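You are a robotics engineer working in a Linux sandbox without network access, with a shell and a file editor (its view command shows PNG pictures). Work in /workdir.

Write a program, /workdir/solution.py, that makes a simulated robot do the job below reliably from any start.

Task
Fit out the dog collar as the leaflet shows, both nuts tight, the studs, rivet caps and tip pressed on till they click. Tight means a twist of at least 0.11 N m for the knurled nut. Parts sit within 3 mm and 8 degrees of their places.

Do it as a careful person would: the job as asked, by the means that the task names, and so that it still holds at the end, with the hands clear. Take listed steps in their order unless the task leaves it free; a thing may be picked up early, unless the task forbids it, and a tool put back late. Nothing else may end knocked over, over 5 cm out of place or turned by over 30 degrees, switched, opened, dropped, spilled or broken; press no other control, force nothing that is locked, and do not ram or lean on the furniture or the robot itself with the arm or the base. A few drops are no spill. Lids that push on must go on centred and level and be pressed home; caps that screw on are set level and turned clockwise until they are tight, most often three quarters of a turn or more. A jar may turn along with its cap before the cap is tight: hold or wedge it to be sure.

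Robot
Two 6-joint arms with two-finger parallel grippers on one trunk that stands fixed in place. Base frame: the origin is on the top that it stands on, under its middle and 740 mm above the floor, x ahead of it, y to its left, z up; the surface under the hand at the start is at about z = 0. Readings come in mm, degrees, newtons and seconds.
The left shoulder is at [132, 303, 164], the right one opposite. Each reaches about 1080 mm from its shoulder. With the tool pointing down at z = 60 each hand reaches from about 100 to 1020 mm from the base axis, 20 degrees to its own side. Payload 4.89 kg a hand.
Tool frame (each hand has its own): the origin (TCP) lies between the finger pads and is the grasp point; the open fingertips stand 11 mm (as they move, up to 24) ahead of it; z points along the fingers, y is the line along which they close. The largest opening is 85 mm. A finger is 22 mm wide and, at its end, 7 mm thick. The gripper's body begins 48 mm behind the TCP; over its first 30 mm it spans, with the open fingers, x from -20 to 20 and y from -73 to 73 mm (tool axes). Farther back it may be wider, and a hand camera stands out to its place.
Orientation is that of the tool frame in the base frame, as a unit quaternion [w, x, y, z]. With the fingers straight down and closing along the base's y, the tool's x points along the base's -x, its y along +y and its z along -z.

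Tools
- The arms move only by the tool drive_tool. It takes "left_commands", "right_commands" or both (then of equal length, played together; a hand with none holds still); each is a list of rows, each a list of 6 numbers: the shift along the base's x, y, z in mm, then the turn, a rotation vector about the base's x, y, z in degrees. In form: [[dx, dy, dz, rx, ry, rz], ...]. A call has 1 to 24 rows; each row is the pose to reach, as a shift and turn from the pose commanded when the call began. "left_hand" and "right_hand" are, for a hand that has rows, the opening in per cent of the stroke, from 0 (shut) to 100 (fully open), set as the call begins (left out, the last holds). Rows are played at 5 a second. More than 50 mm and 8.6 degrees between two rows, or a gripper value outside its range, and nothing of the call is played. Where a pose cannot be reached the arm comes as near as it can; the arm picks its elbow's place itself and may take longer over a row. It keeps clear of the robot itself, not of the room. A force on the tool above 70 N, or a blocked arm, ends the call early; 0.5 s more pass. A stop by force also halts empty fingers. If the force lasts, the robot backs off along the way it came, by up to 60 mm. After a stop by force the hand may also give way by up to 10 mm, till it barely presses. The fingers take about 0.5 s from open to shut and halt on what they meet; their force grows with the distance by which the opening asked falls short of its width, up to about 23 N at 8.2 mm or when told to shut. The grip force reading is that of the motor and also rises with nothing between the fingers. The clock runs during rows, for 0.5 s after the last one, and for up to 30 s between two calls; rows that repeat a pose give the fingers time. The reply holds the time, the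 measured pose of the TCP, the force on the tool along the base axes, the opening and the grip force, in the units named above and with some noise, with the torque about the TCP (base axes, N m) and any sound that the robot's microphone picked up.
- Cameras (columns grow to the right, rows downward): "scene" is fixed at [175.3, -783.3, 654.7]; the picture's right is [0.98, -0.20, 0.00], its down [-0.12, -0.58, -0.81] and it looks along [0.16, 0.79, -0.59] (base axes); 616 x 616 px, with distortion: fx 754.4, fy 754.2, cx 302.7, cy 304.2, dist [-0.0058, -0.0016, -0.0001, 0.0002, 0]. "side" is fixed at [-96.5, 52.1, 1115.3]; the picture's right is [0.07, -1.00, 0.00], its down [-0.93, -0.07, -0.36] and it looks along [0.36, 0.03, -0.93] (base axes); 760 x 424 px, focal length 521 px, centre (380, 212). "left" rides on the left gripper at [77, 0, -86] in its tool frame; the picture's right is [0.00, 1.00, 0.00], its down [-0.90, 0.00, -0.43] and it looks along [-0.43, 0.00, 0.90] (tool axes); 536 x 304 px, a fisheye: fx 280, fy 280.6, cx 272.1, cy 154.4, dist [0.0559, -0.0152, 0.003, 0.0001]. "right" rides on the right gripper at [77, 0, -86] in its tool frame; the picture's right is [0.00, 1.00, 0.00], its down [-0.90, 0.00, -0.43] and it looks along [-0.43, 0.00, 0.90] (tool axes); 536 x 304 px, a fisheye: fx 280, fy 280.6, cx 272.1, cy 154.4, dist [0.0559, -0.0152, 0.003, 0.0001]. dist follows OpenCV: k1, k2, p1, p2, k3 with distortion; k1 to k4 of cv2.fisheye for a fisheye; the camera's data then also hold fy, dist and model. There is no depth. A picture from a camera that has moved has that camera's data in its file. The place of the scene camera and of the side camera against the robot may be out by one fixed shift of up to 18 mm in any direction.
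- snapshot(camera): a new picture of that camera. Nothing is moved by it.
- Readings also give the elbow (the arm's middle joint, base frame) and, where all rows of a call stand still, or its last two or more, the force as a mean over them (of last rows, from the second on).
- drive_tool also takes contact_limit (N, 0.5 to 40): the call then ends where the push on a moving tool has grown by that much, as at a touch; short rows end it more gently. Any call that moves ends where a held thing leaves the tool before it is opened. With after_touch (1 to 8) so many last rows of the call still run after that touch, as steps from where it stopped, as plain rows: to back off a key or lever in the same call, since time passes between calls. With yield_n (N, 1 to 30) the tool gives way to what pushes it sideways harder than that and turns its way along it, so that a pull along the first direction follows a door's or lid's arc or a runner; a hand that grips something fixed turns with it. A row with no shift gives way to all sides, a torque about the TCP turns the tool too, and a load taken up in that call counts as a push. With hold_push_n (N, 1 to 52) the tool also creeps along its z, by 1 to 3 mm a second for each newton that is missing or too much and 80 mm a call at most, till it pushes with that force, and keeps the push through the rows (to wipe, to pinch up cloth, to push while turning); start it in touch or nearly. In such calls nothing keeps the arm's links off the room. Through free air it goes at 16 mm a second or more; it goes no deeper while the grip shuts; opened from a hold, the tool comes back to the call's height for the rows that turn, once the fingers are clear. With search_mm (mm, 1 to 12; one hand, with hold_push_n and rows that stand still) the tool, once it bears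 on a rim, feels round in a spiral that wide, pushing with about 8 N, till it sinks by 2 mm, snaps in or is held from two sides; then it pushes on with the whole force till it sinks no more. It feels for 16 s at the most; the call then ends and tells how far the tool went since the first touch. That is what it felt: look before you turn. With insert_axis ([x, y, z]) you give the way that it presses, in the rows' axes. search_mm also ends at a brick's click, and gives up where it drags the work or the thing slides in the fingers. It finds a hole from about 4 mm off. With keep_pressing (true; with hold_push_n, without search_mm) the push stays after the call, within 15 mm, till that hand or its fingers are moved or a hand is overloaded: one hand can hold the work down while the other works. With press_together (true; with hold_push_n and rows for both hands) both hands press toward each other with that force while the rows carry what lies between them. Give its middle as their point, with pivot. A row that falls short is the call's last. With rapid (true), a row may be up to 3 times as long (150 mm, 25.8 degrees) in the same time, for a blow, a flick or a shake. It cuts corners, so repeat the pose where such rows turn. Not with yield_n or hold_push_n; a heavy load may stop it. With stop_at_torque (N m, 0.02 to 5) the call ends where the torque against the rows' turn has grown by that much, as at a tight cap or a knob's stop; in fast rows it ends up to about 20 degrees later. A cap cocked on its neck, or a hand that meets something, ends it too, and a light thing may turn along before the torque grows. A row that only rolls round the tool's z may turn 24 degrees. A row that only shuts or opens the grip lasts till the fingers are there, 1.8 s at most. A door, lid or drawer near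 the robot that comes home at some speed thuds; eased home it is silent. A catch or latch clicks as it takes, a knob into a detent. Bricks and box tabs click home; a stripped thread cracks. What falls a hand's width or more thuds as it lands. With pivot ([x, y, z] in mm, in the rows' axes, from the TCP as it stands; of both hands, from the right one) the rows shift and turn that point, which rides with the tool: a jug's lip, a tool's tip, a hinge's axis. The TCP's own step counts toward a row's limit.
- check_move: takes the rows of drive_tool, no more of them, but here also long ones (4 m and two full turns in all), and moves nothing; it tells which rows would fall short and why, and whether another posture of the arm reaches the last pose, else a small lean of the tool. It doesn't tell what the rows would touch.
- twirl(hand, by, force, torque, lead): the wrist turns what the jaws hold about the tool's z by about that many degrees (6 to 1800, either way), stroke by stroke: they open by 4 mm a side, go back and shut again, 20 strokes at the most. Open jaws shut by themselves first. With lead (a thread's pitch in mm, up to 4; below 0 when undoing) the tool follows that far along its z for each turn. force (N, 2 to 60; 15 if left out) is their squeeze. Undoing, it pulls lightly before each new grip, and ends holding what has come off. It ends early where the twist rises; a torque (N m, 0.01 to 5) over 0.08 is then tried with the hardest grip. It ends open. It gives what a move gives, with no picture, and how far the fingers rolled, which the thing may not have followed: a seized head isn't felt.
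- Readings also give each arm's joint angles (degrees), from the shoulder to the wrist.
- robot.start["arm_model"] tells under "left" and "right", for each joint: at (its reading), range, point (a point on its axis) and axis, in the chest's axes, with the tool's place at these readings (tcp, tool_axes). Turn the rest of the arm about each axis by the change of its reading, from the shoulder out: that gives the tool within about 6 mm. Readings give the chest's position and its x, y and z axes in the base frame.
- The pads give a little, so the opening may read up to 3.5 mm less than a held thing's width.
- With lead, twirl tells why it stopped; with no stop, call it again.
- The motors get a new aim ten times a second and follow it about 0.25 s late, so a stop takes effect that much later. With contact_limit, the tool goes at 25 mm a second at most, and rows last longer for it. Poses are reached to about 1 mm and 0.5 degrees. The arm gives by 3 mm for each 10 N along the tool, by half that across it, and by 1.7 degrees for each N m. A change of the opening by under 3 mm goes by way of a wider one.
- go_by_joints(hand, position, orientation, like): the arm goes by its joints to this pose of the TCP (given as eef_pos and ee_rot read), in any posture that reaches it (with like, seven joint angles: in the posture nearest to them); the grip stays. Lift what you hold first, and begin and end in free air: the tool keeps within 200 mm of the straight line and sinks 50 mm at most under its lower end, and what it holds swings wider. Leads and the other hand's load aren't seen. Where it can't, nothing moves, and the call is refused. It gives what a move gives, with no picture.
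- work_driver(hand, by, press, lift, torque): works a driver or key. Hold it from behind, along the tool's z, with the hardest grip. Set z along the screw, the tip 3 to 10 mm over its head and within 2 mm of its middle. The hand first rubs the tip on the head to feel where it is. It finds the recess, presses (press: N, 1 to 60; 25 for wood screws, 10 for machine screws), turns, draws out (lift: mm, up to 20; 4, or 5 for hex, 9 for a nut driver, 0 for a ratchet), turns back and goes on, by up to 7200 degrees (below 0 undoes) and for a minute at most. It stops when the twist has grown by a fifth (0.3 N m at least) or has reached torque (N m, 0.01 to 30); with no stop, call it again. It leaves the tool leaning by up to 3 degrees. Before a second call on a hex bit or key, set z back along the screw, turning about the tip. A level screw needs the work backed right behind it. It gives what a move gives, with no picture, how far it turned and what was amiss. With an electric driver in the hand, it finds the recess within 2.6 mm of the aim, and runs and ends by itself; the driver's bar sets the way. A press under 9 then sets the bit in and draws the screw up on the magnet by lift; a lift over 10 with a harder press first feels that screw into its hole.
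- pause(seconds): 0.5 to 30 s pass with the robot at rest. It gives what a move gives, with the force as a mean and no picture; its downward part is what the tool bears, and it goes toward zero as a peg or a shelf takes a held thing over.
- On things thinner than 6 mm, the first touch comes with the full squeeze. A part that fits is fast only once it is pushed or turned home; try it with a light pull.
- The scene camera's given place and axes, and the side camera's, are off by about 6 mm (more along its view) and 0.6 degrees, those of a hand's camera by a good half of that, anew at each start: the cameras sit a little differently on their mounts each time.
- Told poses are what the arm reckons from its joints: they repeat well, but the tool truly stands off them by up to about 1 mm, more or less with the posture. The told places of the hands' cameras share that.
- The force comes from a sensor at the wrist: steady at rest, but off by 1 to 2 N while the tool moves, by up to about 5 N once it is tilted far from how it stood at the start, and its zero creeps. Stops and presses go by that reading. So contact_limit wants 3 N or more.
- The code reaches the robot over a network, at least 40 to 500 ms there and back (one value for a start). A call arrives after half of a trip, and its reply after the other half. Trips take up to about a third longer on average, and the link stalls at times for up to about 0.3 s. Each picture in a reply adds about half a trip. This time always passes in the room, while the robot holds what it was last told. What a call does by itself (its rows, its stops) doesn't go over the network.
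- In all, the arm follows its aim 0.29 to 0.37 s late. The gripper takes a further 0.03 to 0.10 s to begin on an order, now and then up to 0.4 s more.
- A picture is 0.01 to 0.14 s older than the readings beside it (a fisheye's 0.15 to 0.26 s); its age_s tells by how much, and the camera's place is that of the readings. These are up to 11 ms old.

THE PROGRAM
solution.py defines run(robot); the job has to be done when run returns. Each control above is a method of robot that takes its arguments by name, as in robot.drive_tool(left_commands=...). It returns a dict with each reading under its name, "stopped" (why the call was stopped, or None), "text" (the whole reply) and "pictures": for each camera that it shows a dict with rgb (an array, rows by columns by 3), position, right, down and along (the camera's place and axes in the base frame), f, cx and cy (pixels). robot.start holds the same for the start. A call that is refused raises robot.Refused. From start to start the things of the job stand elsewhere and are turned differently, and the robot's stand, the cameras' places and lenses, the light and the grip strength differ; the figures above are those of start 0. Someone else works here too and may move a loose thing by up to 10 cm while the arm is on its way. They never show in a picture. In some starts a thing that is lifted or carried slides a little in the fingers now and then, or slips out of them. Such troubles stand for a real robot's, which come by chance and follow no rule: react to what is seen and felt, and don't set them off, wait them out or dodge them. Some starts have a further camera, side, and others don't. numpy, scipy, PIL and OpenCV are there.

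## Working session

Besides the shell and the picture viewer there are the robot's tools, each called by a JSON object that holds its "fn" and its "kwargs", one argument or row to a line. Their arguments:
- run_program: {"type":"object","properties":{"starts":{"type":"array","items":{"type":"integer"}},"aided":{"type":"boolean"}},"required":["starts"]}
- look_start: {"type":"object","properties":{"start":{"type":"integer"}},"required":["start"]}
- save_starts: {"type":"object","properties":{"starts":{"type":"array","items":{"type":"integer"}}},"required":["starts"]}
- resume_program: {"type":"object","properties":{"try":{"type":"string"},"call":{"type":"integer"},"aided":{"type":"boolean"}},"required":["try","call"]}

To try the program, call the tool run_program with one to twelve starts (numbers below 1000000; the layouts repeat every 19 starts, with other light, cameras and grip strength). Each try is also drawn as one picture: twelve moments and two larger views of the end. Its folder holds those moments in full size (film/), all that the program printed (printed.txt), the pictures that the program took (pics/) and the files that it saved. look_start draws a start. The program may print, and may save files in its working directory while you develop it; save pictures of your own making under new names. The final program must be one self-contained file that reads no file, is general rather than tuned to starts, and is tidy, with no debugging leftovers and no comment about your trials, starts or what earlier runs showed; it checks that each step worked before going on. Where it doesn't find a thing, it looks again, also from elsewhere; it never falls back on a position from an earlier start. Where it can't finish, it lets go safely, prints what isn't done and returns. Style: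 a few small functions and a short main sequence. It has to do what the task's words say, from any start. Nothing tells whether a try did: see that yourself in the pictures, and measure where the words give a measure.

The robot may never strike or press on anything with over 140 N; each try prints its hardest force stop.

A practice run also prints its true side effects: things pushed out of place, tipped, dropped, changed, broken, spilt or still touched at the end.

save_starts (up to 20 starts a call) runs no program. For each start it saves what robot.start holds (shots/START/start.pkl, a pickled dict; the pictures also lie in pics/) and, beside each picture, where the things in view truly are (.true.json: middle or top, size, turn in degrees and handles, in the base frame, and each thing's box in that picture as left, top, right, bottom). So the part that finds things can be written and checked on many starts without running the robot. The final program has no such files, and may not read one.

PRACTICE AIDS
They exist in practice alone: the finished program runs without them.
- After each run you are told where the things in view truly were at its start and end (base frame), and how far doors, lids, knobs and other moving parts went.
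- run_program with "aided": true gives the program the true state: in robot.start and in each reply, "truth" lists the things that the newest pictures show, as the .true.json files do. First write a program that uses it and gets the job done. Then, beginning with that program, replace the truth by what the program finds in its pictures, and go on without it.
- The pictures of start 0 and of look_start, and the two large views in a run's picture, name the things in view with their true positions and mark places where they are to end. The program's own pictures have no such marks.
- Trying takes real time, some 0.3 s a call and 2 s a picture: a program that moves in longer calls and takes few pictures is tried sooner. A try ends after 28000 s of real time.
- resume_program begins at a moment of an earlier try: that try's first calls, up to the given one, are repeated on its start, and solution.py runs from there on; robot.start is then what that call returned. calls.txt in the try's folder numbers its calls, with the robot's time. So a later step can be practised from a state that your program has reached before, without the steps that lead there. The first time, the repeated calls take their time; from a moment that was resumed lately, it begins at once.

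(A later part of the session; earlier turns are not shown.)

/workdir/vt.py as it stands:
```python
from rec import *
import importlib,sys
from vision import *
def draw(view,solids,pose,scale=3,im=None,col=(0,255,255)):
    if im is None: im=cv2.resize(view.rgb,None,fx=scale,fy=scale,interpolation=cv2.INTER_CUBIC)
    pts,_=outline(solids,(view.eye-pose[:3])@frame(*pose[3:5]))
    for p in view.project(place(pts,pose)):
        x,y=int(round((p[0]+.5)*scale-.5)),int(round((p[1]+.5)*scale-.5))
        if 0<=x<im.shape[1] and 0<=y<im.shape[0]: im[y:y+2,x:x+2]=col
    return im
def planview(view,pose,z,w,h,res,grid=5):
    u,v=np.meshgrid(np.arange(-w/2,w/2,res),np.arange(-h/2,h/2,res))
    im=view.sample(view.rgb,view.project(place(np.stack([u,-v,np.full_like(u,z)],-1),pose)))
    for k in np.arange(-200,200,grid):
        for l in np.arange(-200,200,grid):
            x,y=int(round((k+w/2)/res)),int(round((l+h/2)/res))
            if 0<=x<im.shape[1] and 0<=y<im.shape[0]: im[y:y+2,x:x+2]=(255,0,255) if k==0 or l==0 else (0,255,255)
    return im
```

```bash
cd /workdir && cat vision.py
```

```text
from contextlib import suppress
from dataclasses import dataclass, replace
from itertools import islice, product

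import cv2
import numpy as np
from scipy import fft
from scipy.spatial.transform import Rotation


def frame(yaw, pitch=0.0):
    return Rotation.from_euler("ZY", [yaw, pitch], degrees=True).as_matrix()


def nearest(angle, other, period=360):
    """The angle, changed by whole periods to lie nearest to the other one."""
    return other + (angle - other + period / 2) % period - period / 2


def circle(radius, x=0.0, y=0.0):
    angles = np.linspace(0, 2 * np.pi, 24, endpoint=False)
    return np.c_[x + radius * np.cos(angles), y + radius * np.sin(angles)]


def oblong(x0, x1, half, corner=0.0):
    return np.vstack([circle(corner, x, y) for x in (x0 + corner, x1 - corner) for y in (corner - half, half - corner)])


def mirrored(*points):
    return np.vstack([points, np.multiply(points, (1, -1))])


def prism(outline, *heights):
    return np.vstack([np.c_[outline, np.full(len(outline), z)] for z in heights])


def turned(*profile):
    return np.vstack([prism(circle(radius), z) for radius, z in profile])


STRAP = [prism(oblong(-284.5, 289.5, 40), 0, 12),
         prism(mirrored((-213, 17), (250, 17), (267.5, 3)), 12, 17),
         prism(oblong(-264, -212.5, 22, 8), 12, 17),
         prism(oblong(-218.7, -147.3, 15), 17, 21.5),
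         prism(oblong(-140.7, -134.3, 13), 17, 21.5),
         *[prism(circle(2.7, u, v), 12, 16.5) for u in (-211.5, -80, 30, 140, 210) for v in (-20.5, 20.5)],
         *[prism(circle(1.9, u), 17) for u in (185, 203, 221)],
         *[prism(circle(1.6, u), 17, 22) for u in (-95, -63, -31, 91, 123, 155, 250)],
         *[prism(circle(1.6, u), 17, 25) for u in (-2, 62)],
         *[prism(circle(2, u), 21.5, 32) for u in (-205, -161)]]


def finger_length(width):
    """How far the fingertips stand ahead of the TCP at this opening."""
    return np.sqrt(57 ** 2 - (width / 2 - 6) ** 2) - 32.8


def place(points, pose):
    return points @ frame(*pose[3:5]).T + pose[:3]


def hull(points):
    return cv2.convexHull(points.astype(np.float32), returnPoints=False)[:, 0]


def outline(solids, eye):
    """Points and tangents along the edges of convex solids as seen from the eye; later solids hide earlier ones."""
    def flat(points):
        return (points - eye)[:, :2] / (eye[2] - points[:, 2:])

    points, tangents = np.zeros((0, 3)), np.zeros((0, 3))
    for solid in solids:
        corners = solid[hull(flat(solid))]
        sides = np.roll(corners, -1, 0) - corners
        lengths = np.linalg.norm(sides, axis=1)
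        rim = flat(corners)
        along, offsets = np.roll(rim, -1, 0) - rim, flat(points)[:, None] - rim
        shown = (along[:, 0] * offsets[..., 1] < along[:, 1] * offsets[..., 0]).any(1)
        ends = np.cumsum(lengths)
        marks = np.arange(0.3, ends[-1], np.sqrt(ends[-1]) / 6)
        side = np.searchsorted(ends, marks)
        unit = sides[side] / lengths[side, None]
        points = np.vstack([points[shown], corners[side] + unit * (marks - ends[side] + lengths[side])[:, None]])
        tangents = np.vstack([tangents[shown], unit])
    return points, tangents


def camera_axes(picture):
    return Rotation.from_matrix(np.c_[picture["right"], picture["down"], picture["along"]]).as_matrix()


class Camera:
    """A hand camera's told place and axes in the tool frame; mount (a shift and a turn) corrects them."""

    def __init__(self, picture, tcp, tool_axes):
        self.place = (picture["position"] - tcp) @ tool_axes
        self.axes = tool_axes.T @ camera_axes(picture)
        self.mount = np.zeros(6)


class View:
    """A hand camera's picture with its fisheye geometry and the parts of it that the fingers leave free."""

    def __init__(self, picture, camera, width):
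        self.rgb, self.mount = picture["rgb"], camera.mount
        self.told_eye, self.told_axes = np.array(picture["position"], float), camera_axes(picture)
        self.focal = np.array([picture["f"], picture["fy"]])
        self.middle = np.array([picture["cx"], picture["cy"]])
        self.lens = np.r_[np.array(picture["dist"])[3::-1], 1]
        self.materials = materials(self.rgb)
        self.free = np.ones(self.rgb.shape[:2], np.uint8)
        self.tool_axes = self.told_axes @ camera.axes.T
        self.tcp = self.told_eye - self.tool_axes @ camera.place
        for side in (1, -1):
            finger = [(x, side * (width / 2 + y), finger_length(width) - back)
                      for x in (-12, 12) for y, back in ((0, 0), (8, 0), (18, 30), (0, 36), (45, 42), (55, 70), (0, 70))]
            self.hide(np.array(finger) @ self.tool_axes.T + self.tcp)

    def hide(self, solid):
        pixels = self.project(solid)
        cv2.fillConvexPoly(self.free, np.int32(pixels[hull(pixels)]), 0)

    @property
    def eye(self):
        return self.told_eye + self.told_axes @ self.mount[:3]

    @property
    def focus(self):
        """Where the camera's axis meets the table."""
        return self.eye - self.told_axes[:, 2] * self.eye[2] / self.told_axes[2, 2]

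    def project(self, points, mount=None):
        mount = self.mount if mount is None else mount
        local = ((points - self.told_eye) @ self.told_axes - mount[:3]) @ Rotation.from_rotvec(mount[3:], degrees=True).as_matrix()
        off_axis = np.hypot(local[..., 0], local[..., 1]) + 1e-9
        angle = np.arctan2(off_axis, local[..., 2])
        scale = angle * np.polyval(self.lens, np.minimum(angle, 1.5) ** 2) / off_axis
        return local[..., :2] * scale[..., None] * self.focal + self.middle

    def sample(self, image, pixels):
        return cv2.remap(image, pixels.astype(np.float32), None, cv2.INTER_CUBIC)

    def edges(self, solids, pose, reach):
        """For the solids' visible outline: its points, the nearest edge in the picture, normals and weights."""
        points, tangents = outline(solids, (self.eye - pose[:3]) @ frame(*pose[3:5]))
        pixels = self.project(place(points, pose))
        along = self.project(place(points + 0.1 * tangents, pose)) - pixels
        along /= np.linalg.norm(along, axis=1, keepdims=True)
        normals = along[:, ::-1] * (1, -1)
        shown = self.sample(self.free, pixels[:, None] + normals[:, None] * [[-3], [3]]).min(1) > 0
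        across = np.arange(-reach - 1.5, reach + 1.6, 0.5)
        lines = pixels[:, None] + normals[:, None] * across[:, None]
        profiles = sum(self.sample(self.rgb.astype(np.float32), lines + k * along[:, None]) for k in (-1, 0, 1)) / 3
        steps = profiles[:, 4:] - profiles[:, :-4]
        slope = np.linalg.norm(steps - 0.5 * steps.mean(2, keepdims=True), axis=2)
        peaks = (slope[:, 1:-1] >= slope[:, :-2]) & (slope[:, 1:-1] > slope[:, 2:])
        best = np.argmax(np.sqrt(slope[:, 1:-1]) * peaks * np.exp(-0.5 * (across[3:-3] / reach) ** 2), axis=1)
        before, top, after = (slope[np.arange(len(best)), best + k] for k in range(3))
        offsets = across[best + 3] + 0.25 * np.clip((after - before) / (2 * top - before - after + 1e-6), -1, 1)
        weights = peaks.any(1) * top ** 2 / (top ** 2 + 30 + 0.5 * profiles.mean((1, 2)))
        return points[shown], (pixels + normals * offsets[:, None])[shown], normals[shown], weights[shown]


def align(views, solids, pose, spread, reaches=(3, 2, 1.5), mount_spread=(0,) * 6):
    """Fit a pose (x, y, z, yaw, pitch), and the camera mount if it may vary, to the edges in the views.

    Returns the pose and the share of the outline that lies on clear edges."""
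    spread = np.r_[spread, mount_spread]
    free = np.flatnonzero(spread)
    first = np.r_[pose, views[0].mount]
    values = first.copy()
    for reach in reaches:
        found = [view.edges(solids, values[:5], reach) for view in views]

        def misses(trial):
            return np.concatenate([((view.project(place(points, trial), trial[5:]) - pixels) * normals).sum(1)
                                   for view, (points, pixels, normals, _) in zip(views, found)])

        miss, clear = misses(values), np.concatenate([edges[3] for edges in found])
        slopes = np.array([(misses(values + 0.01 * np.eye(11)[k]) - miss) / 0.01 for k in free]).T
        step = np.zeros(len(free))
        for softness in reach * np.array([2, 1, 0.5, 0.3, 0.3, 0.3]):
            weighted = slopes.T * clear / (1 + ((miss + slopes @ step) / softness) ** 2) ** 2
            step = np.linalg.solve(weighted @ slopes + np.diag(spread[free] ** -2.0),
                                   (first - values)[free] / spread[free] ** 2 - weighted @ miss)
        values[free] += step
        views[0].mount[:] = values[5:]
    return values[:5], np.sum(clear * (np.abs(miss + slopes @ step) < 0.9)) / max(len(clear), 20)


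@dataclass(eq=False)
class Kind:
    """A kind of part. Its origin is the middle of its underside (of the tip: under its dome), x runs along it."""
    name: str
    face: list            # outlines seen from above, holes included
    level: float          # their height over the origin
    solids: list          # convex solids whose edges show close up
    colour: str
    width: float = 0.0    # between the fingers
    period: float = 0.0   # turn after which it looks the same; 0 if round
    floor: float = 0.0    # height of what it usually lies on
    stand: float = 0.0    # height of its origin over that
    lean: float = 0.0     # its pitch as it lies loose
    snaps: bool = False
    least: float = 0.28   # lowest score that a sighting of it may have
    grip: tuple = (0.0, 0.0, 2.0)  # where the fingertips go

    @property
    def radius(self):
        return np.linalg.norm(self.face[0], axis=1).max()


def flat_kind(name, face, level, colour, **more):
    return Kind(name, face, level, [prism(outline, level) for outline in face], colour, **more)


def stone(colour):
    dome = turned(*[(6.1 * np.cos(a), 7.8 + 5.0 * np.sin(a)) for a in np.linspace(0, 1.5, 6)])
    return Kind(colour + " stud", [circle(6.1)], 9.5, [turned((7.3, 0), (7.3, 7.4)), dome], colour, 14.6, snaps=True)


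def d_shape(radius, back):
    arc = [(-4.5 + radius * np.sin(a), radius * np.cos(a)) for a in np.radians(np.arange(0, 91, 18))]
    return mirrored((back, radius), *arc)


TIP_FACE = mirrored((-14, 19), (1.7, 19), (20.2, 4), (21.6, 0.5))
JIG = Kind("strap", [mirrored((-264, 17), (250, 17), (267.5, 3)), oblong(-218.7, -147.3, 15)], 3, STRAP, "leather", period=360)
BUCKLE = flat_kind("buckle", [oblong(-19.3, 19.3, 21.8, 4), *[oblong(-15, 15, 8.2) + (0, y) for y in (-9.3, 9.3)]], 2.5, "wire",
                   width=44, period=180, floor=13, grip=(0, 0, -1.8))
RING = flat_kind("lead ring", [d_shape(21.8, -17.3), d_shape(17.6, -13.1)], 2.5, "wire",
                 width=44, period=360, floor=13, grip=(-6, 0, -3))
TAB = flat_kind("cover tab", [oblong(-48, 48, 15.5, 6), circle(3, -22), circle(3, 22)], 5, "leather",
                width=31, period=180, floor=13, grip=(0, 0, -1))
PLATE = flat_kind("name plate", [oblong(-42, 42, 12, 7), circle(2.8, -32), circle(2.8, 32)], 3, "bright",
                  width=24, period=180, floor=13, grip=(0, 0, -0.8))
NUT = Kind("knurled nut", [circle(9)], 8, [turned((9, 0), (9, 8), (5.7, 9.3)), turned((9, 8))], "brass", 18)
CAP = Kind("rivet cap", [circle(6)], 7, [turned((5.9, 0), (5.9, 7.2), (4.2, 9.1)), turned((5.9, 7.2))], "brass", 12, snaps=True)
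CONE = Kind("cone stud", [circle(7)], 8, [turned((7, 0), (7, 7.3)), turned((7, 7.3), (1, 18))], "steel", 14, snaps=True, least=0.2)
RED, TEAL = stone("red"), stone("teal")
TIP = Kind("strap tip", [TIP_FACE], 2.7, [prism(TIP_FACE, 0, 2.7), prism(TIP_FACE, 2.7), turned((5.2, 2.7), (5.2, 5.6))],
           "brass", width=38, period=360, stand=4, lean=11, snaps=True, grip=(-5, 0, -1.5))


PARTS = [BUCKLE, RING, TAB, PLATE, NUT, CAP, CONE, RED, TEAL, TIP]


def ramp(value, zero, one):
    return np.clip((value - zero) / (one - zero), 0, 1)


def standing_out(image, size):
    """By how much things narrower than this many pixels rise over their surroundings."""
    return cv2.morphologyEx(cv2.GaussianBlur(image, (0, 0), 0.7), cv2.MORPH_TOPHAT, np.ones((size, size)))


def materials(rgb):
    """How much each pixel looks like the table and like each material, from 0 to 1."""
    light = np.log(cv2.GaussianBlur(rgb.astype(np.float32), (0, 0), 0.6) + 4)
    warm, cool = light[..., 0] - light[..., 1], light[..., 2] - light[..., 1]
    green = (warm < -0.08) & (cool < -0.08)
    if green.sum() > 1000:
        warm, cool = warm - np.median(warm[green]) - 0.22, cool - np.median(cool[green]) - 0.25
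    teal = ramp(warm, -0.35, -0.7) * ramp(cool, -0.3, -0.15)
    return {"table": ramp(warm, -0.02, -0.1) * (1 - teal), "teal": teal, "red": ramp(warm, 0.4, 0.9),
            "brass": ramp(warm - cool, 0.3, 0.6) * ramp(warm, -0.1, 0) * ramp(warm, 0.6, 0.4),
            "wire": ramp(standing_out(light[..., 1] - 2 * cool, 11), 0.1, 0.35),
            "bright": ramp(standing_out(light.min(2), 61), 0.3, 0.7) * ramp(np.hypot(warm, cool), 0.4, 0.25),
            "leather": ramp(warm, 0.2, 0.38),
            "steel": ramp(np.hypot(warm, cool), 0.3, 0.12)}


def edge_field(rgb):
    """Direction of the edges as a doubled angle, with a length near 1 where an edge is clear."""
    light = np.log(cv2.GaussianBlur(rgb.astype(np.float32), (0, 0), 0.8) + 25)
    light -= 0.5 * light.mean(2, keepdims=True)
    dx, dy = cv2.Sobel(light, -1, 1, 0) / 8, cv2.Sobel(light, -1, 0, 1) / 8
    return np.array([dx * dx - dy * dy, 2 * dx * dy]).sum(3) / ((dx * dx + dy * dy).sum(2) + 0.02 ** 2)


def stencil(kind, yaw, scale):
    """The kind's face, the band round it and its edge field, as drawn in a plan."""
    half = int((kind.radius + 8) / scale)
    fine = np.zeros((8 * half + 4,) * 2, np.uint8)
    shapes = [outline[hull(outline)] @ frame(yaw)[:2, :2].T for outline in kind.face]
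    cv2.fillPoly(fine, [np.int32(16 * (4 * shape / scale + 4 * half + 1.5)) for shape in shapes], 255, shift=4)
    away = cv2.distanceTransform(255 - fine, cv2.DIST_L2, 3) * scale / 4
    face, band = (cv2.resize(np.float32(part), None, fx=0.25, fy=0.25, interpolation=cv2.INTER_AREA)
                  for part in (fine > 0, (away > 3) & (away < 7)))
    dx, dy = cv2.Sobel(face, -1, 1, 0), cv2.Sobel(face, -1, 0, 1)
    strength = (dx * dx + dy * dy).sum()
    return np.array([face / face.sum(), band / band.sum(), (dx * dx - dy * dy) / strength, 2 * dx * dy / strength])


def evidence(view, kind, grid, on_table):
    """Plans of what speaks for the kind, in the order of its stencil."""
    pixels = view.project(grid)
    shown = cv2.erode(view.sample(view.free, pixels), np.ones((5, 5)))
    inner, table = (view.sample(view.materials[name], pixels) for name in (kind.colour, "table"))
    outer = table if on_table else (1 - inner) * (1 - 0.5 * table)
    return np.array([inner, outer, *edge_field(view.sample(view.rgb, pixels))]) * shown


def sightings(views, middles, reach, kind, rest, count=4, yaws=None):
    """Each view's likeliest (score, pose) pairs for a part of this kind that rests at this height near a middle."""
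    level = rest + kind.level
    scale = max((views[0].eye[2] - level) / 280, kind.radius / 70)
    size = fft.next_fast_len(int(2 * (reach + kind.radius + 8) / scale), True)
    offsets = (np.indices((size, size)).T - size / 2) * scale
    grids = [np.dstack([middle[:2] + offsets, np.full((size, size), level)]) for middle in middles]
    spectra = fft.rfft2(np.float32([evidence(view, kind, grid, rest == kind.stand) for view, grid in zip(views, grids)]))
    best, best_yaw = np.zeros((2, len(views), size, size), np.float32)
    for yaw in yaws or np.arange(0, kind.period or 1, np.degrees(2.5 * scale / kind.radius)):
        pattern = stencil(kind, yaw, scale)
        products = spectra * fft.rfft2(pattern, (size, size)).conj()
        products[:, 2] += products[:, 3]
        inner, outer, match = fft.irfft2(products[:, :3], (size, size)).swapaxes(0, 1)
        score = (np.maximum(match, 0) + 0.2) * (inner + 0.2) * outer / 1.44
        best_yaw[score > best] = yaw
        best = np.maximum(best, score)
    half, found = len(pattern[0]) // 2, []
    for scores, turns, grid in zip(best[:, :-2 * half, :-2 * half], best_yaw, grids):
        places = grid[half:-half, half:-half, :2]
        for _ in range(count):
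            peak = np.unravel_index(scores.argmax(), scores.shape)
            found.append((scores[peak], np.r_[places[peak], rest, turns[peak], kind.lean]))
            scores[np.linalg.norm(places - places[peak], axis=2) < 14] = 0
    return sorted(found, key=lambda sighting: -sighting[0])
```

```bash
cd /workdir && cat motion.py debug.py
```

```text
HIGH = 340.0
MARGIN = 9.0


class Mishap(Exception):
    """A step did not go as planned."""


def attitude(yaw, pitch=0.0):
    """Tool axes with the fingers down, pitched about their closing line, then turned about z."""
    return frame(yaw, 180 + pitch)


def raised(pose, z):
    return np.r_[pose[:2], max(pose[2], z), pose[3:]]


class Hand:
    """One arm. A pose is (x, y, z, yaw, pitch), with the yaw counted through whole turns."""

    def __init__(self, robot, side):
        self.robot, self.side = robot, side
        self.sign = 1 if side == "left" else -1
        self.base = np.array(robot.start["arm_model"][side]["point"][0][:2])
        self.hold, self.clicked = None, False
        self.read(robot.start)
        self.camera = Camera(robot.start["pictures"][side], self.pose[:3], self.axes)
        self.aim, self.aim_axes = self.pose, self.axes

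    def read(self, reply):
        self.axes = Rotation.from_quat(np.roll(reply[self.side + "_ee_rot"], -1)).as_matrix()
        joints = reply[self.side + "_joint angles"]
        yaw = nearest(np.degrees(np.arctan2(-self.axes[0, 1], self.axes[1, 1])), self.sign * (joints[6] - joints[0]))
        pitch = np.degrees(np.arctan2(self.axes[2, 0], -self.axes[2, 2]))
        self.pose = np.r_[reply[self.side + "_eef_pos"], yaw, pitch]
        self.width = reply[self.side + "_width"]
        self.clicked = self.clicked or "heard: snap" in reply.get("text", "")
        return reply

    def steps(self, way, mm, degrees):
        poses, last = [], self.aim
        for pose in np.array(way, float):
            change = pose - last
            count = np.ceil(max(np.linalg.norm(change[:3]) / mm, np.hypot(*change[3:]) / degrees) - 1e-6)
            poses += list(np.linspace(last, pose, int(count) + 1)[1:])
            last = pose
        return poses + [last]

    def rows(self, poses):
        rows = []
        for pose in poses:
            turn = Rotation.from_matrix(attitude(*pose[3:]) @ self.aim_axes.T).as_rotvec(degrees=True)
            if turn[2] * (pose[3] - self.aim[3]) < -90 ** 2:
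                turn *= 1 - 360 / np.linalg.norm(turn)
            rows.append(np.round([*(pose[:3] - self.aim[:3]), *turn], 4).tolist())
        return {self.side + "_commands": rows}

    def glide(self, way, width=None, mm=45, degrees=7.2, **options):
        """Drive through these poses in straight lines; returns why it was stopped, if it was."""
        poses = self.steps(way, mm, degrees)
        if width is not None:
            options[self.side + "_hand"] = min(100.0, width / 0.85)
        for first in range(0, len(poses), 24):
            part = poses[first:first + 24]
            reply = self.read(self.robot.drive_tool(**self.rows(part), **options))
            self.aim, self.aim_axes = part[-1], attitude(*part[-1][3:])
            if reply["stopped"] or "out of reach" in reply["text"]:
                break
        miss = np.r_[(self.pose - self.aim)[:3], 0, 0]
        self.aim = self.aim + miss * np.where(np.abs(miss) > 1.2, 1, 0.3)
        if np.abs(self.axes - self.aim_axes).max() > np.radians(1):
            self.aim, self.aim_axes = np.r_[self.aim[:3], self.pose[3:]], self.axes
        if "left the tool" in reply["text"]:
            self.hold = None
            raise Mishap("the part slipped out of the fingers")
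        return reply["stopped"]

    def grip(self, width):
        self.glide([self.aim], width)

    def let_go(self):
        hold, self.hold = self.hold, None
        self.grip(max(self.width, hold.kind.width) + MARGIN)

    def reaches(self, way):
        return "every row is in reach" in self.robot.check_move(**self.rows(self.steps(way, 1000, 60)))["text"]

    def look(self):
        return View(self.robot.snapshot(camera=self.side)["pictures"][self.side], self.camera, self.width)

    def park(self):
        """Turn the arm about its base to the back, drawn in and high."""
        self.glide([raised(self.aim, HIGH)])
        x, y = self.aim[:2] - self.base
        bearings = np.linspace(np.degrees(np.arctan2(y, x)), -128 * self.sign, 7)
        radii, heights = (np.interp(range(7), [0, 3], ends) for ends in ([np.hypot(x, y), 220], [self.aim[2], 540]))
        yaws = np.linspace(self.aim[3], -90 * self.sign, 7)
        self.glide([[*(self.base + radius * frame(bearing)[:2, 0]), z, yaw, 0]
                    for bearing, radius, z, yaw in zip(bearings, radii, heights, yaws)])


import pickle as _pk, time as _tm, traceback as _tb
def note(*a):
    def f(x):
        if isinstance(x, (np.ndarray, list, tuple)) and len(x) and isinstance(np.ravel(x)[0], (float, np.floating)): return np.round(np.array(x, float), 2).tolist()
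        return round(float(x), 2) if isinstance(x, (float, np.floating)) else x
    print(*map(f, a), file=open('log.txt', 'a'))
class _Rec:
    def __init__(s, robot):
        s.robot = robot; s.start = robot.start; s.Refused = robot.Refused; s.n = 0; s.pics = 0; s.truth = None
        s.f = open('rec.pkl', 'wb'); s.keep('start', {}, robot.start)
    def keep(s, name, kw, r):
        r = dict(r); r['pictures'] = {k: {**p, 'rgb': cv2.imencode('.png', p['rgb'])[1]} for k, p in (r.get('pictures') or {}).items()}
        _pk.dump((name, kw, r), s.f); s.f.flush()
    def __getattr__(s, name):
        def call(**kw):
            r = getattr(s.robot, name)(**kw); s.n += 1; s.keep(name, kw, r)
            if r.get('truth'): s.truth = r['truth']
            side = 'left' if any(k.startswith('left') for k in kw) or 'left' in kw.values() else 'right'
            if name == 'snapshot': s.pics += 1; note(f'  #{s.n} picture {s.pics - 1}'); return r
            extra = ' / '.join(l for l in r['text'].split('\n') if l.strip() and not l.startswith(('clock', 'left_', 'right_', 'chest', 'left joints', 'right joints', 'head pan')))
            if name == 'check_move': s.why = extra; return r
            j = r[side + '_joint angles']; rows = kw.get(side + '_commands', [])
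            note(f'  #{s.n} {r["clock"]} {name if name != "drive_tool" else len(rows)} {side[0]}', r[side + '_eef_pos'], round((j[6] - j[0]) * (1 if side == 'left' else -1)), 'F', r[side + '_force'], 'Mz', r[side + '_moment'][2], 'w', r[side + '_width'], r[side + '_grasp_force'], extra[:130])
            return r
        return call
_run = run
def run(robot):
    global REC
    REC = _Rec(robot); t = _tm.time()
    try: _run(REC)
    except Exception: note(_tb.format_exc()); print(_tb.format_exc()[-600:])
    print('real', round(_tm.time() - t), 'from', _tm.strftime('%H:%M:%S', _tm.gmtime(t)))
def true(p):
    T = REC.truth or []
    if not T: return ''
    t = min(T, key=lambda t: np.hypot(*(np.array(t['centre'][:2]) - p[:2])) + 3 * (t['name'] in ('collar strap', 'cover tab', 'name plate')))
    return f"TRUE {t['name']} {t['centre']} yaw {t['yaw']} tilt {t['tilt']} {t['foot_top_z']}" if np.hypot(*(np.array(t['centre'][:2]) - p[:2])) < 20 else 'TRUE none'
```

```bash
cd /workdir && sed -n 1,330p job.py
```

```text
STEPS = [(BUCKLE, -239, 17), (RING, -129, 17), (TAB, -183, 21.5), (NUT, -205, 32), (NUT, -161, 32),
         (PLATE, 30, 17), (CAP, -2, 20), (CAP, 62, 20), (TEAL, -95, 17), (CONE, -63, 17), (RED, -31, 17),
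         (RED, 91, 17), (CONE, 123, 17), (TEAL, 155, 17), (TIP, 250, 17)]
LOOKOUTS = np.array([(390, 330, 250, 0, 5), (390, 100, 250, 0, 5), (390, -150, 250, 0, 5), (390, -400, 250, 0, 5),
                     (330, -520, 250, 0, 45), (330, -310, 250, 0, 45), (320, -110, 250, 0, 42),
                     (320, 100, 250, 0, 42), (320, 300, 250, 0, 42)], float)
FLOORS = (0, 5, 13)  # the table, the floor of the parts rest, and its blocks or the jig
COLUMNS = ((0, 0), (60, 420), (60, -420))
PLAN = np.dstack(np.meshgrid(np.arange(0.0, 640, 2), np.arange(-640.0, 640, 2), 3.0))
CARRY = 72.0
YAWS = (-115, 145)
THREAD = 0.8
TIGHT = 0.12
ATTEMPTS = 6


def apart(pose, other):
    return np.hypot(pose[0] - other[0], pose[1] - other[1])


def backed(pose, distance):
    """The tool pose drawn back along the fingers."""
    return np.r_[pose[:3] - distance * attitude(*pose[3:])[:, 2], pose[3:]]


def lift(z):
    return np.array([0, 0, z, 0, 0])


def spin(degrees):
    return np.array([0, 0, 0, degrees, 0])


@dataclass
class Lead:
    """A place where a part was seen."""
    score: float
    kind: Kind
    pose: np.ndarray


@dataclass
class Hold:
    """How a part sits in the hand."""
    kind: Kind
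    offset: np.ndarray  # its origin in the tool frame
    turn: float         # its yaw less the tool's
    level: float        # the tool's pitch at which it is level

    def tool_pose(self, origin, yaw, lean=0.0):
        pitch = self.level + lean * np.cos(np.radians(self.turn))
        return np.r_[origin[:3] - attitude(yaw, pitch) @ self.offset, yaw, pitch]


class Bench:
    """The hand at work, the strap with what is fitted to it, and what was seen on the table."""

    def __init__(self, hand):
        self.hand, self.attempt = hand, 0
        self.strap, self.model = np.array([390.0, 0, 0, -90, 0]), list(STRAP)
        self.bare, self.leads = None, []

    def route(self, pose):
        """A way over the table in front of the jig that keeps away from the leaflet and the robot's columns."""
        start, end = (backed(p, max(CARRY - p[2], 0) / np.cos(np.radians(p[4]))) for p in (self.hand.aim, pose))
        beside = max(min(start[1], end[1]) - self.hand.base[1], 0)
        near = max(240, self.hand.base[0] + np.sqrt(max(265 ** 2 - beside ** 2, 0)))
        far = max(near, self.strap[0] - 60 * (abs(start[1] - end[1]) > 100))
        lane = [np.r_[np.clip(p[0], near, far), p[1:]] for p in (start, end)]
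        return [start, *(lane if apart(start, end) > 60 else []), end, pose]

    def go(self, pose, width=None):
        stopped = self.hand.glide(self.route(pose), width)
        if stopped or np.linalg.norm((self.hand.pose - pose)[:3]) > 8:
            raise Mishap(stopped or "the arm fell short")

    def look_from(self, pose, width=None):
        self.go(pose, width)
        return self.hand.look()

    @property
    def variation(self):
        """0, 1 or -1: further attempts at a step look and approach from other sides."""
        return (self.attempt + 1) % 3 - 1

    def along(self, pose):
        """The place in the strap's own frame."""
        return (pose[:3] - self.strap[:3]) @ frame(self.strap[3])

    def spot(self, u, z, strap=None):
        strap = self.strap if strap is None else strap
        return np.r_[place(np.array([u, 0, z]), strap), strap[3], 0]

    def strap_in(self, view, kind, part):
        """The strap's pose in a close view that also shows this part."""
        view.hide(place(np.vstack(kind.solids), part))
        strap, share = align([view], self.model, self.strap, [1.5, 1.5, 1, 0.2, 0.1])
        note("STRAP", share, (strap - self.strap))  # dev
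        return strap if share > 0.4 else self.strap


def find_strap(view):
    """The strap's rough pose in a picture from high up, and how well the picture bears it out."""
    fits = [align([view], STRAP, pose * (1, 1, 0, 1, 1), [20, 20, 10, 3, 0], (6, 4, 3, 2))
            for _, pose in sightings([view], [view.focus], 350, JIG, 12)]
    pose, share = max(fits, key=lambda fit: fit[1])
    return np.r_[pose[:2], 0, nearest(pose[3], 0), 0], share


def calibrate(bench, far):
    """Fit the strap's place and the camera's mount to far views and to near views from three sides."""
    near = [bench.look_from(np.r_[bench.spot(-150, CARRY)[:3], yaw, 0]) for yaw in (0, -90, 90)]
    mount, spread, fits = bench.hand.camera.mount, [8, 8, 0, 1, 0], []
    rough, _ = align(far + near[:1], STRAP, bench.strap, spread, (6, 4, 3), [0, 0, 6, 0.4, 0.4, 0.4])
    first = mount.copy()
    for shift in product((0, -7, 7), repeat=2):
        mount[:] = first + np.r_[shift, 0, 0, 0, 0]
        guess = rough + np.r_[near[0].told_axes[:2, :2] @ shift, 0, 0, 0]
        fits.append((*align(near, STRAP, guess, spread, (12, 9, 7, 5, 3, 2), [4, 4, 3, 0.2, 0.2, 0.2]), mount.copy()))
    strap, share, mount[:] = max(fits, key=lambda fit: fit[1])
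    bench.strap, _ = align(far + near, STRAP, strap, spread, (3, 2, 1.5, 1.5), [4, 4, 6, 0.4, 0.4, 0.4])
    note("CALIB", bench.strap, share, mount)  # dev
    return share > 0.57


def identify(views, middles, reach, kinds, floor=None):
    """Leads for parts of these kinds; of several at one place only the best is kept."""
    leads = []
    for kind in kinds:
        found = sightings(views, middles, reach, kind, kind.stand + (kind.floor if floor is None else floor))
        for score, pose in found:
            again = [other for other, where in found if apart(pose, where) < 5][1:] or [0.5 * score]
            leads.append(Lead(0.7 * score + 0.3 * again[0] if len(views) > 1 else score, kind, pose))
    kept = []
    for lead in sorted(leads, key=lambda lead: -lead.score):
        if all(apart(lead.pose, other.pose) > max(lead.kind.radius, other.kind.radius, 12) * 0.8 for other in kept):
            kept.append(lead)
    return [lead for lead in kept if lead.score > lead.kind.least]


def lookalikes(kind):
    return [other for other in PARTS if abs(other.radius - kind.radius) < 5]


def blocked(bench, pose):
    """Whether the leaflet or a card stands on the way to this place behind the strap."""
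    x, y = PLAN[..., 0], PLAN[..., 1]
    way = (x > bench.strap[0] + 50) & (x < pose[0] + 10) & (abs(y - pose[1]) < 40)
    return pose[0] > bench.strap[0] + 230 or np.sum(bench.bare[way] < 0) > 500


def note_leads(bench, leads):
    """Remember the leads where a loose part can lie; those in unusual places count for less."""
    for lead in leads:
        (u, v, _), floor = bench.along(lead.pose), lead.pose[2] - lead.kind.stand
        on_jig = abs(u) < 315 and abs(v) < 40
        on_robot = min(apart(lead.pose, column) for column in COLUMNS) < 70
        if on_robot or on_jig and (floor < 12 or abs(v) < 12) or v > 40 and (floor or blocked(bench, lead.pose)):
            continue
        if u < -430 or on_jig or floor not in (0, lead.kind.floor):
            lead.score *= 0.6
        bench.leads = [old for old in bench.leads if np.linalg.norm((old.pose - lead.pose)[:3]) > 4.5] + [lead]


def survey(bench):
    """Find the strap, calibrate the camera on it and look over the table for the parts."""
    for y in (20, -200, 220):
        bench.hand.camera.mount[:] = 0
        high = bench.look_from(np.array([390, y, HIGH, 0, 10]), 85)
        bench.strap, share = find_strap(high)
        if share > 0.66:
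            views = [bench.look_from(pose) for pose in LOOKOUTS]
            if calibrate(bench, [high] + views[:4]):
                bench.bare = sum(view.sample(view.free * (view.materials["table"] - 0.4), view.project(PLAN)) for view in views)
                note_leads(bench, identify(views, [view.focus for view in views], 270, PARTS))
                for lead in [l for l in bench.leads if l.score > l.kind.least]: note("LEAD", lead.kind.name, lead.score, lead.pose, true(lead.pose))  # dev
                return
    raise Mishap("the strap was not found")


def look_again(bench, kind, lookout):
    with suppress(Mishap):
        bench.go(lookout + (0, 70 * bench.variation, 0, 0, 0), 85)
    view = bench.hand.look()
    for floor in FLOORS:
        leads = identify([view], [view.focus], 300, lookalikes(kind), floor)
        note_leads(bench, [lead for lead in leads if lead.kind is kind])
    note("AGAIN", [f"{l.score:.2f} {l.pose[:3].round()}" for l in sorted(bench.leads, key=lambda l: -l.score) if l.kind is kind][:4])  # dev


def leads_for(bench, kind):
    """Yield places to try for a part of this kind: good leads, then those from a new look round, then weak ones."""
    def remembered(least):
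        while leads := [lead for lead in bench.leads if lead.kind is kind and lead.score > least]:
            best = max(leads, key=lambda lead: lead.score)
            bench.leads = [lead for lead in bench.leads if lead is not best]
            yield best.pose

    yield from remembered(kind.least + 0.12)
    for lookout in sorted(LOOKOUTS, key=lambda pose: apart(bench.hand.aim, pose - [4 * pose[4], 0, 0, 0, 0])):
        look_again(bench, kind, lookout)
        yield from remembered(kind.least + 0.12)
    yield from remembered(0)


def locate(view, kind, guess):
    """The part's exact pose if the close view shows it near the guess."""
    score, pose = sightings([view], [guess], 12, kind, guess[2], 1)[0]
    if kind.colour != "wire":
        pose, score = align([view], kind.solids, pose, [2, 2, 0, 4 * bool(kind.period), 0])
    note("LOCATE", kind.name, score, pose, true(pose))  # dev
    if score < 0.4:
        raise Mishap(f"no {kind.name} is there")
    return pose


def recognise(view, kind, guess):
    """Like locate, but it also makes sure that the thing is no other part."""
    for lead in identify([view], [guess], 12, lookalikes(kind), guess[2] - kind.stand):
        if lead.kind is kind:
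            return locate(view, kind, lead.pose)
    raise Mishap(f"no {kind.name} is there")


@dataclass
class Grip:
    """A way to take a part."""
    yaw: float
    width: float
    aside: float = 0.0  # how far off the part's middle the fingers stand, along the tool's x
    tilt: float = 0.0

    def pose(self, kind, part):
        """The tool pose for it; tilted fingers take the part near their lower corner."""
        yaw = nearest(part[3], self.yaw, 90) if kind.period else self.yaw
        pitch = self.tilt + part[4] * np.cos(np.radians(part[3] - yaw))
        axes = attitude(yaw, pitch)
        shift = 11 - min(11, 1 + 1.3 / np.tan(np.radians(self.tilt + 1e-3)))
        tips = place(np.array(kind.grip, float), part) + shift * axes[:, 0] + frame(yaw) @ (self.aside, 0, 0)
        tips[2] = max(tips[2], (0.9 if self.tilt else 0.3) + 11 * abs(axes[2, 0]))
        return np.r_[tips - finger_length(self.width) * axes[:, 2], yaw, pitch]

    def suits(self, kind):
        """Whether the part can be seated as it is held."""
        return kind.snaps and not kind.period or not (self.tilt or self.aside)


def crowding(view, kind, pose):
    """A function that tells what share of the room that the fingers need at a tool pose is not bare table."""
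    taken = np.where(view.free, 1 - view.materials["table"], 0.3).astype(np.float32)
    own = view.project(place(np.vstack(kind.solids) * (1.25, 1.25, 1.1), pose))
    cv2.fillConvexPoly(taken, np.int32(own[hull(own)]), 0)

    def share(grasp, width):
        x, y = np.meshgrid(np.linspace(-14, 14, 15), np.linspace(2, MARGIN / 2 + 11, 10) + width / 2)
        tips = np.dstack([np.r_[x, x], np.r_[y, -y], np.full((20, 15), finger_length(width))])
        points = (tips @ attitude(*grasp[3:]).T + grasp[:3]) * (1, 1, 0) + (0, 0, 5)
        return np.mean(view.sample(taken, view.project(points)) > 0.5)
    return share


def grips(kind, pose):
    """The upright grips for a part: round ones also off their middle, the buckle also crosswise beside its rest."""
    if not kind.period:
        return [Grip(yaw, kind.width, aside) for yaw in range(-105, YAWS[1], 15) for aside in (0, 8, -8)]
    options = [Grip(pose[3] + turn, kind.width) for turn in range(-540, 361, 180)]
    if kind is BUCKLE:
        options += [Grip(grip.yaw + 90, np.ptp(kind.face[0][:, 0]), 15) for grip in options]
    return [grip for grip in options if YAWS[0] <= grip.yaw <= YAWS[1]]


def plan_grip(bench, kind, pose, view=None):
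    """The simplest grip that the arm reaches, that the camera can watch and that leaves room for the fingers."""
    hand, options = bench.hand, []
    room = crowding(view, kind, pose) if view and not kind.period else lambda *_: 0
    behind = pose[0] > bench.strap[0]
    for grip in grips(kind, pose):
        askew = 0.1 * abs(grip.yaw - 30 * bench.variation) if behind else 0.02 * abs(grip.yaw - 75 * bench.variation)
        cost = 300 * room(grip.pose(kind, pose), grip.width) + abs(grip.aside) + 40 * (grip.width != kind.width) + askew
        tilts = (0,) if behind or grip.aside and not kind.period else (0, 15, 25, 35, 45)
        options += [(cost + tilt, replace(grip, tilt=tilt)) for tilt in tilts]
    for _, grip in sorted(options, key=lambda option: option[0]):
        grasp = grip.pose(kind, pose)
        eye = backed(grasp, 95)[:3] + attitude(*grasp[3:]) @ hand.camera.place
        way = bench.route(backed(grasp, 95)) + [grasp, grasp + lift(15), backed(grasp + lift(15), 45)]
        if apart(backed(grasp, 260), hand.base) > 225 and apart(eye, COLUMNS[0]) > 90 and hand.reaches(way):
            note("PLAN", grasp, str(grip), "cost", _)  # dev
            return grip
    raise Mishap(f"the {kind.name} is out of reach")


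def pick(bench, kind, guess):
    """Take up the part near the guess; tells whether it can be seated in that grip."""
    hand = bench.hand
    hand.grip(kind.width + MARGIN)
    view = bench.look_from(backed(plan_grip(bench, kind, guess).pose(kind, guess), 95))
    pose = recognise(view, kind, guess)
    grip = plan_grip(bench, kind, pose, view)
    bench.go(backed(grip.pose(kind, pose), 95), grip.width + MARGIN)
    hand.glide([backed(grip.pose(kind, pose), 28)], mm=20)
    pose = locate(hand.look(), kind, pose)
    grasp = grip.pose(kind, pose)
    hand.glide([backed(grasp, 24), backed(grasp, 4), grasp], mm=4, contact_limit=5)
    if hand.pose[2] > grasp[2] + 2:
        hand.glide([backed(grasp, 40)])
        raise Mishap("the fingers met something")
    hand.grip(0)
    offset = (pose[:3] - hand.pose[:3]) @ hand.axes * (1, 0, 1)
    hand.hold = Hold(kind, offset, nearest(pose[3] - grasp[3], 0) if kind.period else 0, grip.tilt)
    if not -3.5 < hand.width - grip.width < 1.5 or hand.glide([hand.aim + lift(15)], mm=5, contact_limit=8):
        hand.let_go()
        raise Mishap(f"the {kind.name} was missed")
    return grip.suits(kind)


def free_place(bench, kind):
    """A bare piece of table in front of the strap, with room for the part and the fingers, near the hand."""
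    x, y = PLAN[..., 0], PLAN[..., 1]
    room = 2 * cv2.distanceTransform(np.uint8(bench.bare > 0), cv2.DIST_L2, 5)
    room *= (x > 160) & (x < bench.strap[0]) & (np.hypot(x, y) > 185)
    room *= (abs(y) < 330) & (np.hypot(x - 60, abs(y) - 420) > 280)
    needed = max(kind.radius + 10, kind.width / 2 + 24)
    worth = np.minimum(room, needed) - 0.02 * np.hypot(x - bench.hand.aim[0], y - bench.hand.aim[1])
    note("ROOM", room.ravel()[worth.argmax()], needed)  # dev
    return PLAN.reshape(-1, 3)[worth.argmax()]


def put_down(bench):
    """Set the held part on the table and remember where."""
    hand, hold, kind = bench.hand, bench.hand.hold, bench.hand.hold.kind
```

```bash
cd /workdir && sed -n 330,700p job.py
```

```text
    hand, hold, kind = bench.hand, bench.hand.hold, bench.hand.hold.kind
    origin = np.r_[free_place(bench, kind)[:2], kind.stand]
    pose = hold.tool_pose(origin, 0, kind.lean)
    bench.go(pose + lift(20))
    hand.glide([pose + lift(-2)], mm=1.5, contact_limit=3)
    if hand.pose[2] > pose[2] + 4:
        hand.glide([pose + lift(-2)], mm=1, contact_limit=3)
    hand.let_go()
    bench.leads.append(Lead(2, kind, np.r_[origin, hold.turn, kind.lean]))


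def fetch(bench, kind):
    """Find a part of this kind and take it up in a grip that suits its seat."""
    if bench.hand.hold:
        put_down(bench)
    for guess in islice(leads_for(bench, kind), 10):
        try:
            if pick(bench, kind, guess):
                return
        except Mishap as mishap:  # dev
            note("PICK FAILED", mishap, guess)  # dev
            continue  # dev
        except Mishap:
            continue
        put_down(bench)
    raise Mishap(f"no {kind.name} could be taken up")


def held_pose(view, hold, yaw, slack):
    """Where the picture shows the held part, unless it has slid too far in the fingers."""
    kind, loose = hold.kind, bool(hold.kind.period)
    due = np.r_[view.tcp + view.tool_axes @ hold.offset, yaw + hold.turn, 0]
    fits = [align([view], kind.solids, due + np.r_[shift * view.tool_axes[:, 0], 0, 0], [1.5, 1.5, 0, loose, 3 * loose])
            for shift in (0, 2.5, -2.5, 5)]
    pose, share = max(fits, key=lambda fit: fit[1] - 0.05 * apart(fit[0], due))
    note("HELD", kind.name, "fit", share, (pose - due)[:3] @ view.tool_axes, pose[4], [f[1] for f in fits], due, true(due))  # dev
    if share < 0.3 or apart(pose, due) > 1.8 + slack or abs(pose[4]) > 4 + slack:
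        raise Mishap(f"the {kind.name} has slid in the fingers")
    return (pose + due) / 2


def aim_at_seat(bench, u, z):
    """Carry the part over its seat; returns the tool pose that seats it, from one picture of both."""
    hold, kind = bench.hand.hold, bench.hand.hold.kind
    yaw = nearest(bench.strap[3] - hold.turn, 0) if kind.period else YAWS[1] - 10 if kind is NUT else 90
    view = bench.look_from(hold.tool_pose(bench.spot(u, 42), yaw))
    part = held_pose(view, hold, yaw, 0.5 * bench.attempt)
    return np.r_[view.tcp + (bench.spot(u, z, bench.strap_in(view, kind, part)) - part)[:3], yaw, hold.level]


def lower(hand, pose, depth, force):
    """Go down to this depth under the pose or till the part bears; returns how high over the pose that is."""
    hand.glide([pose + lift(-depth)], mm=1.3, contact_limit=force)
    note("LOWERED", force, hand.pose - pose, hand.clicked)  # dev
    return hand.pose[2] - pose[2]


def regrip(hand, pose):
    hand.grip(NUT.width + 8)
    hand.glide([np.r_[hand.aim[:3], pose[3:]], pose], degrees=23)
    hand.grip(0)


def wring(hand, pose):
    """Twist the nut slowly, and on while the fingers slip; tells whether the twist got high enough."""
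    regrip(hand, pose)
    reached = hand.glide([hand.aim - spin(120)], degrees=6, stop_at_torque=TIGHT)
    note("WRING", bool(reached), hand.pose[3] - pose[3], true(hand.pose))  # dev
    hand.glide([hand.aim - spin(50)], degrees=6)
    return reached


def tighten(hand):
    """Turn the nut down stroke by stroke; tells whether it got tight."""
    top = hand.aim
    for stroke in range(16):
        pose = top + lift(-THREAD * min(stroke * 250 / 360, 6))
        if stroke:
            regrip(hand, pose)
        stopped = hand.glide([hand.aim - spin(250)], degrees=23, stop_at_torque=0.13)
        note("STROKE", stroke, bool(stopped), true(hand.pose))  # dev
        if (stopped or stroke >= 8) and wring(hand, pose) and wring(hand, pose):
            return True
    print("A nut does not show the twist that is asked for.")
    return False


def press_on_top(hand, kind, seat):
    """Press the part home with the shut fingers."""
    pose = np.r_[seat[:3], hand.aim[3], 0] + lift(np.vstack(kind.solids)[:, 2].max() + finger_length(0))
    hand.glide([hand.aim + lift(22), pose + lift(12)], mm=10)
    hand.grip(0)
    lower(hand, pose, 10, 22)
    hand.glide([pose + lift(12)], mm=6)


def seat(bench, u, z):
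    """Set the held part on its seat and let go; tells whether it has clicked home or is screwed tight."""
    hand, kind = bench.hand, bench.hand.hold.kind
    pose = aim_at_seat(bench, u, z)
    hand.clicked = False
    hand.glide([np.r_[pose[:2], hand.aim[2], pose[3:]], pose + lift(min(12, 40 - z))], mm=4)
    if lower(hand, pose, 1.5, 4) > 3 and lower(hand, pose, 1.5, 4) > 3 and kind.colour != "wire":
        hand.glide([hand.aim], hold_push_n=14 if kind is TIP else 8, search_mm=2.5)
        note("SEARCHED", hand.pose - pose, hand.clicked)  # dev
    if hand.pose[2] > pose[2] + 3.5 and not hand.clicked:
        raise Mishap(f"the {kind.name} does not go on")
    if kind.snaps and not hand.clicked:
        lower(hand, pose, 5, 11)
    tight = kind is NUT and tighten(hand)
    hand.let_go()
    if kind.snaps and not hand.clicked:
        press_on_top(hand, kind, bench.spot(u, z))
    return hand.clicked if kind.snaps else tight


def inspect(bench, kind, u, z, fast):
    """Check in a picture that a part which is not fast lies in its place; add the part to the strap's model."""
    bench.hand.glide([bench.hand.aim + lift(10)], mm=5)
    view = bench.look_from(backed(bench.hand.aim, 40))
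    due = bench.spot(u, z - 6 * THREAD * (kind is NUT))
    if kind.colour == "wire":
        share, pose = sightings([view], [due], 8, kind, z, 1, list(due[3] + np.arange(-12, 13, 2)))[0]
    else:
        pose, share = align([view], kind.solids, due, [1.5, 1.5, 0, 2 * bool(kind.period), 0], (4, 3, 2, 1.5))
    due = bench.spot(u, due[2], bench.strap_in(view, kind, pose))
    note("SEATED", kind.name, fast, share, (pose - due)[[0, 1, 3]], due, true(due))  # dev
    placed = share > 0.4 and apart(pose, due) < (1.5 if kind is NUT else 2.5) and abs(pose[3] - due[3]) < 7
    if not fast and (kind.snaps or not placed):
        bench.leads.append(Lead(2, kind, np.r_[pose[:2], z, pose[3:]]))
        raise Mishap(f"the {kind.name} is not in its place")
    bench.model += [place(solid, np.r_[bench.along(pose), pose[3] - bench.strap[3], 0]) for solid in kind.solids]


def fit(bench, kind, u, z):
    """Fetch a part, seat it and check it, with further attempts where that goes wrong."""
    for bench.attempt in range(ATTEMPTS):
        try:
            note("=====", kind.name, u)  # dev
            fetch(bench, kind)
            return inspect(bench, kind, u, z, seat(bench, u, z))
        except Mishap as mishap:
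            note("MISHAP", mishap); print(kind.name, mishap)  # dev
            if "slipped" in str(mishap): REC.robot.snapshot(camera="scene"); bench.hand.look(); note("DROPPED", bench.hand.pose, str([(t['centre'], t['tilt']) for t in REC.truth or [] if t['name'].split()[-1] == kind.name.split()[-1]]))  # dev
            trouble = mishap
    raise trouble


def withdraw(bench):
    """Set down what is still held and take the hand clear."""
    with suppress(Mishap):
        if bench.hand.hold:
            put_down(bench)
    with suppress(Mishap):
        bench.go(np.array([330, 0, 250, 0, 0.0]))


def run(robot):
    bench, todo = Bench(Hand(robot, "right")), list(STEPS)
    try:
        Hand(robot, "left").park()
        bench.hand.glide([raised(bench.hand.aim, HIGH)])
        survey(bench)
        while todo:
            fit(bench, *todo[0])
            del todo[0]
    except (Mishap, robot.Refused) as trouble:
        print(f"Stopped: {trouble}. Not fitted:", ", ".join(kind.name for kind, *_ in todo))
    withdraw(bench)
```

```bash
cd /workdir && cat data.py rec.py summ.py ed.py; ls runs | tail -15; ls runs/021_start120 runs/021_start123; cat runs/021_start120/log.txt | tail -5; free -m; ls shots | head -30
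```

```text
from vt import *
import time,re,os
np.set_printoptions(precision=2,suppress=True,linewidth=170)
RUN={int(d.split('start')[1]):d for d in glob.glob('runs/01[345]_start*')}
def views(d,n=None):
    out=[]; w=85
    for name,kw,r in load(d):
        if name=='start': mount=Camera(r['pictures']['right'],np.array(r['right_eef_pos']),Rotation.from_quat(np.roll(r['right_ee_rot'],-1)).as_matrix())
        if 'right_width' in r: w=r['right_width']; last=r
        if name=='snapshot':
            v=View(list(r['pictures'].values())[0],mount,w); v.truth=r.get('truth') or []; v.reading=last; out.append(v)
            if len(out)==n: break
    return out
def strap_truth(V):
    t=[t for v in V for t in v.truth if t['name']=='collar strap'][0]; return np.array([t['centre'][0],t['centre'][1]+2,0,t['yaw'],0.])
import pickle,cv2,numpy as np,glob
def load(d):
    if '/' not in str(d): d=sorted(glob.glob(f'runs/*_start{d}'))[-1]
    out=[]; f=open(d+'/rec.pkl','rb')
    while True:
        try: n,kw,r=pickle.load(f)
        except (EOFError,pickle.UnpicklingError): break
        for p in r['pictures'].values(): p['rgb']=cv2.imdecode(p['rgb'],1)
        out.append((n,kw,r))
    return out
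def pics(d):
    return [dict(list(r['pictures'].values())[0],truth=r.get('truth'),call=i,side=kw['camera']) for i,(n,kw,r) in enumerate(load(d)) if n=='snapshot']
def sheet(ims,out='v/a.png',cols=3,scale=1,rot=True,labels=None):
    ims=[cv2.resize(np.ascontiguousarray(i[::-1,::-1] if rot else i),None,fx=scale,fy=scale,interpolation=cv2.INTER_CUBIC) for i in ims]
    h=max(i.shape[0] for i in ims); w=max(i.shape[1] for i in ims)
    W=np.zeros((h*((len(ims)+cols-1)//cols),w*cols,3),np.uint8)
    for k,i in enumerate(ims):
        if i.ndim==2: i=np.dstack([i]*3)
        cv2.putText(i,str(labels[k] if labels else k),(3,12),0,.45,(255,255,0)); W[k//cols*h:k//cols*h+i.shape[0],k%cols*w:k%cols*w+i.shape[1]]=i
    cv2.imwrite(out,W[...,::-1])
import sys,glob,re
for d in sorted(glob.glob(f'runs/{sys.argv[1]}_*')):
    L=open(d+'/log.txt').read().split('\n'); step=''; o=[]
    for l in L:
        if l.startswith('====='): step=l[6:]
        if l.startswith(('MISHAP','PICK FAILED','Traceback')): o.append(f'{step}: {l[:70]}')
        if 'out of reach, appr' in l or 'above 70' in l or 'blocked' in l: o.append(f'{step}: {l[:50]}..{l[80:200]}')
    print(d[5:],'snaps',sum('heard: snap' in l for l in L),'wring',sum(l.startswith('WRING True') for l in L),sum(l.startswith('WRING False') for l in L),'search',sum(l.startswith('SEARCHED') for l in L),'top',sum(l.startswith('LOWERED 22') for l in L),'again',sum(l.startswith('AGAIN') for l in L),'down',sum(l.startswith('ROOM') for l in L))
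    for x in o[:int(sys.argv[2]) if len(sys.argv)>2 else 4]: print('    ',x)
import re
class Ed:
    def __init__(s,f): s.f=f; s.s=open(f).read()
    def rep(s,a,b):
        assert a in s.s,a
        s.s=s.s.replace(a,b)
    def func(s,name,new):
        m=re.search(r'^def '+name+r'\(.*?(?=^\n\n(def |class |@)|\Z)',s.s,re.S|re.M); assert m,name
        s.s=s.s[:m.start()]+new.strip('\n')+'\n'+s.s[m.end():]
    def save(s): open(s.f,'w').write(s.s)
020_start117
020_start118
020_start119
021_start104
021_start108
021_start115
021_start119
021_start120
021_start121
021_start122
021_start123
021_start124
021_start125
021_start126
021_start127
runs/021_start120:
calls.txt
film
film.png
log.txt
pics
printed.txt
rec.pkl
solution.py

runs/021_start123:
calls.txt
film
film.png
log.txt
pics
printed.txt
rec.pkl
solution.py
  #28 picture 11
  #29 54.1 24 r [390.5, -102.0, 72.2] 76 F [0.0, 0.0, 0.1] Mz 0.0 w 85.2 0.0 
  #30 55.4 3 r [390.5, -101.9, 72.2] 90 F [-0.3, 0.6, 0.3] Mz 0.0 w 85.2 0.0 
  #31 picture 12
CALIB [395.02, -250.4, 0.0, -90.02, 0.0] 0.73 [1.08, -0.01, 7.01, -0.38, 0.07, -0.28]
               total        used        free      shared  buff/cache   available
Mem:            3984         334        3699          13         148        3650
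Swap:              0           0           0
0
1
10
11
12
13
14
15
16
17
18
19
2
3
38
4
5
57
6
7
8
9
```

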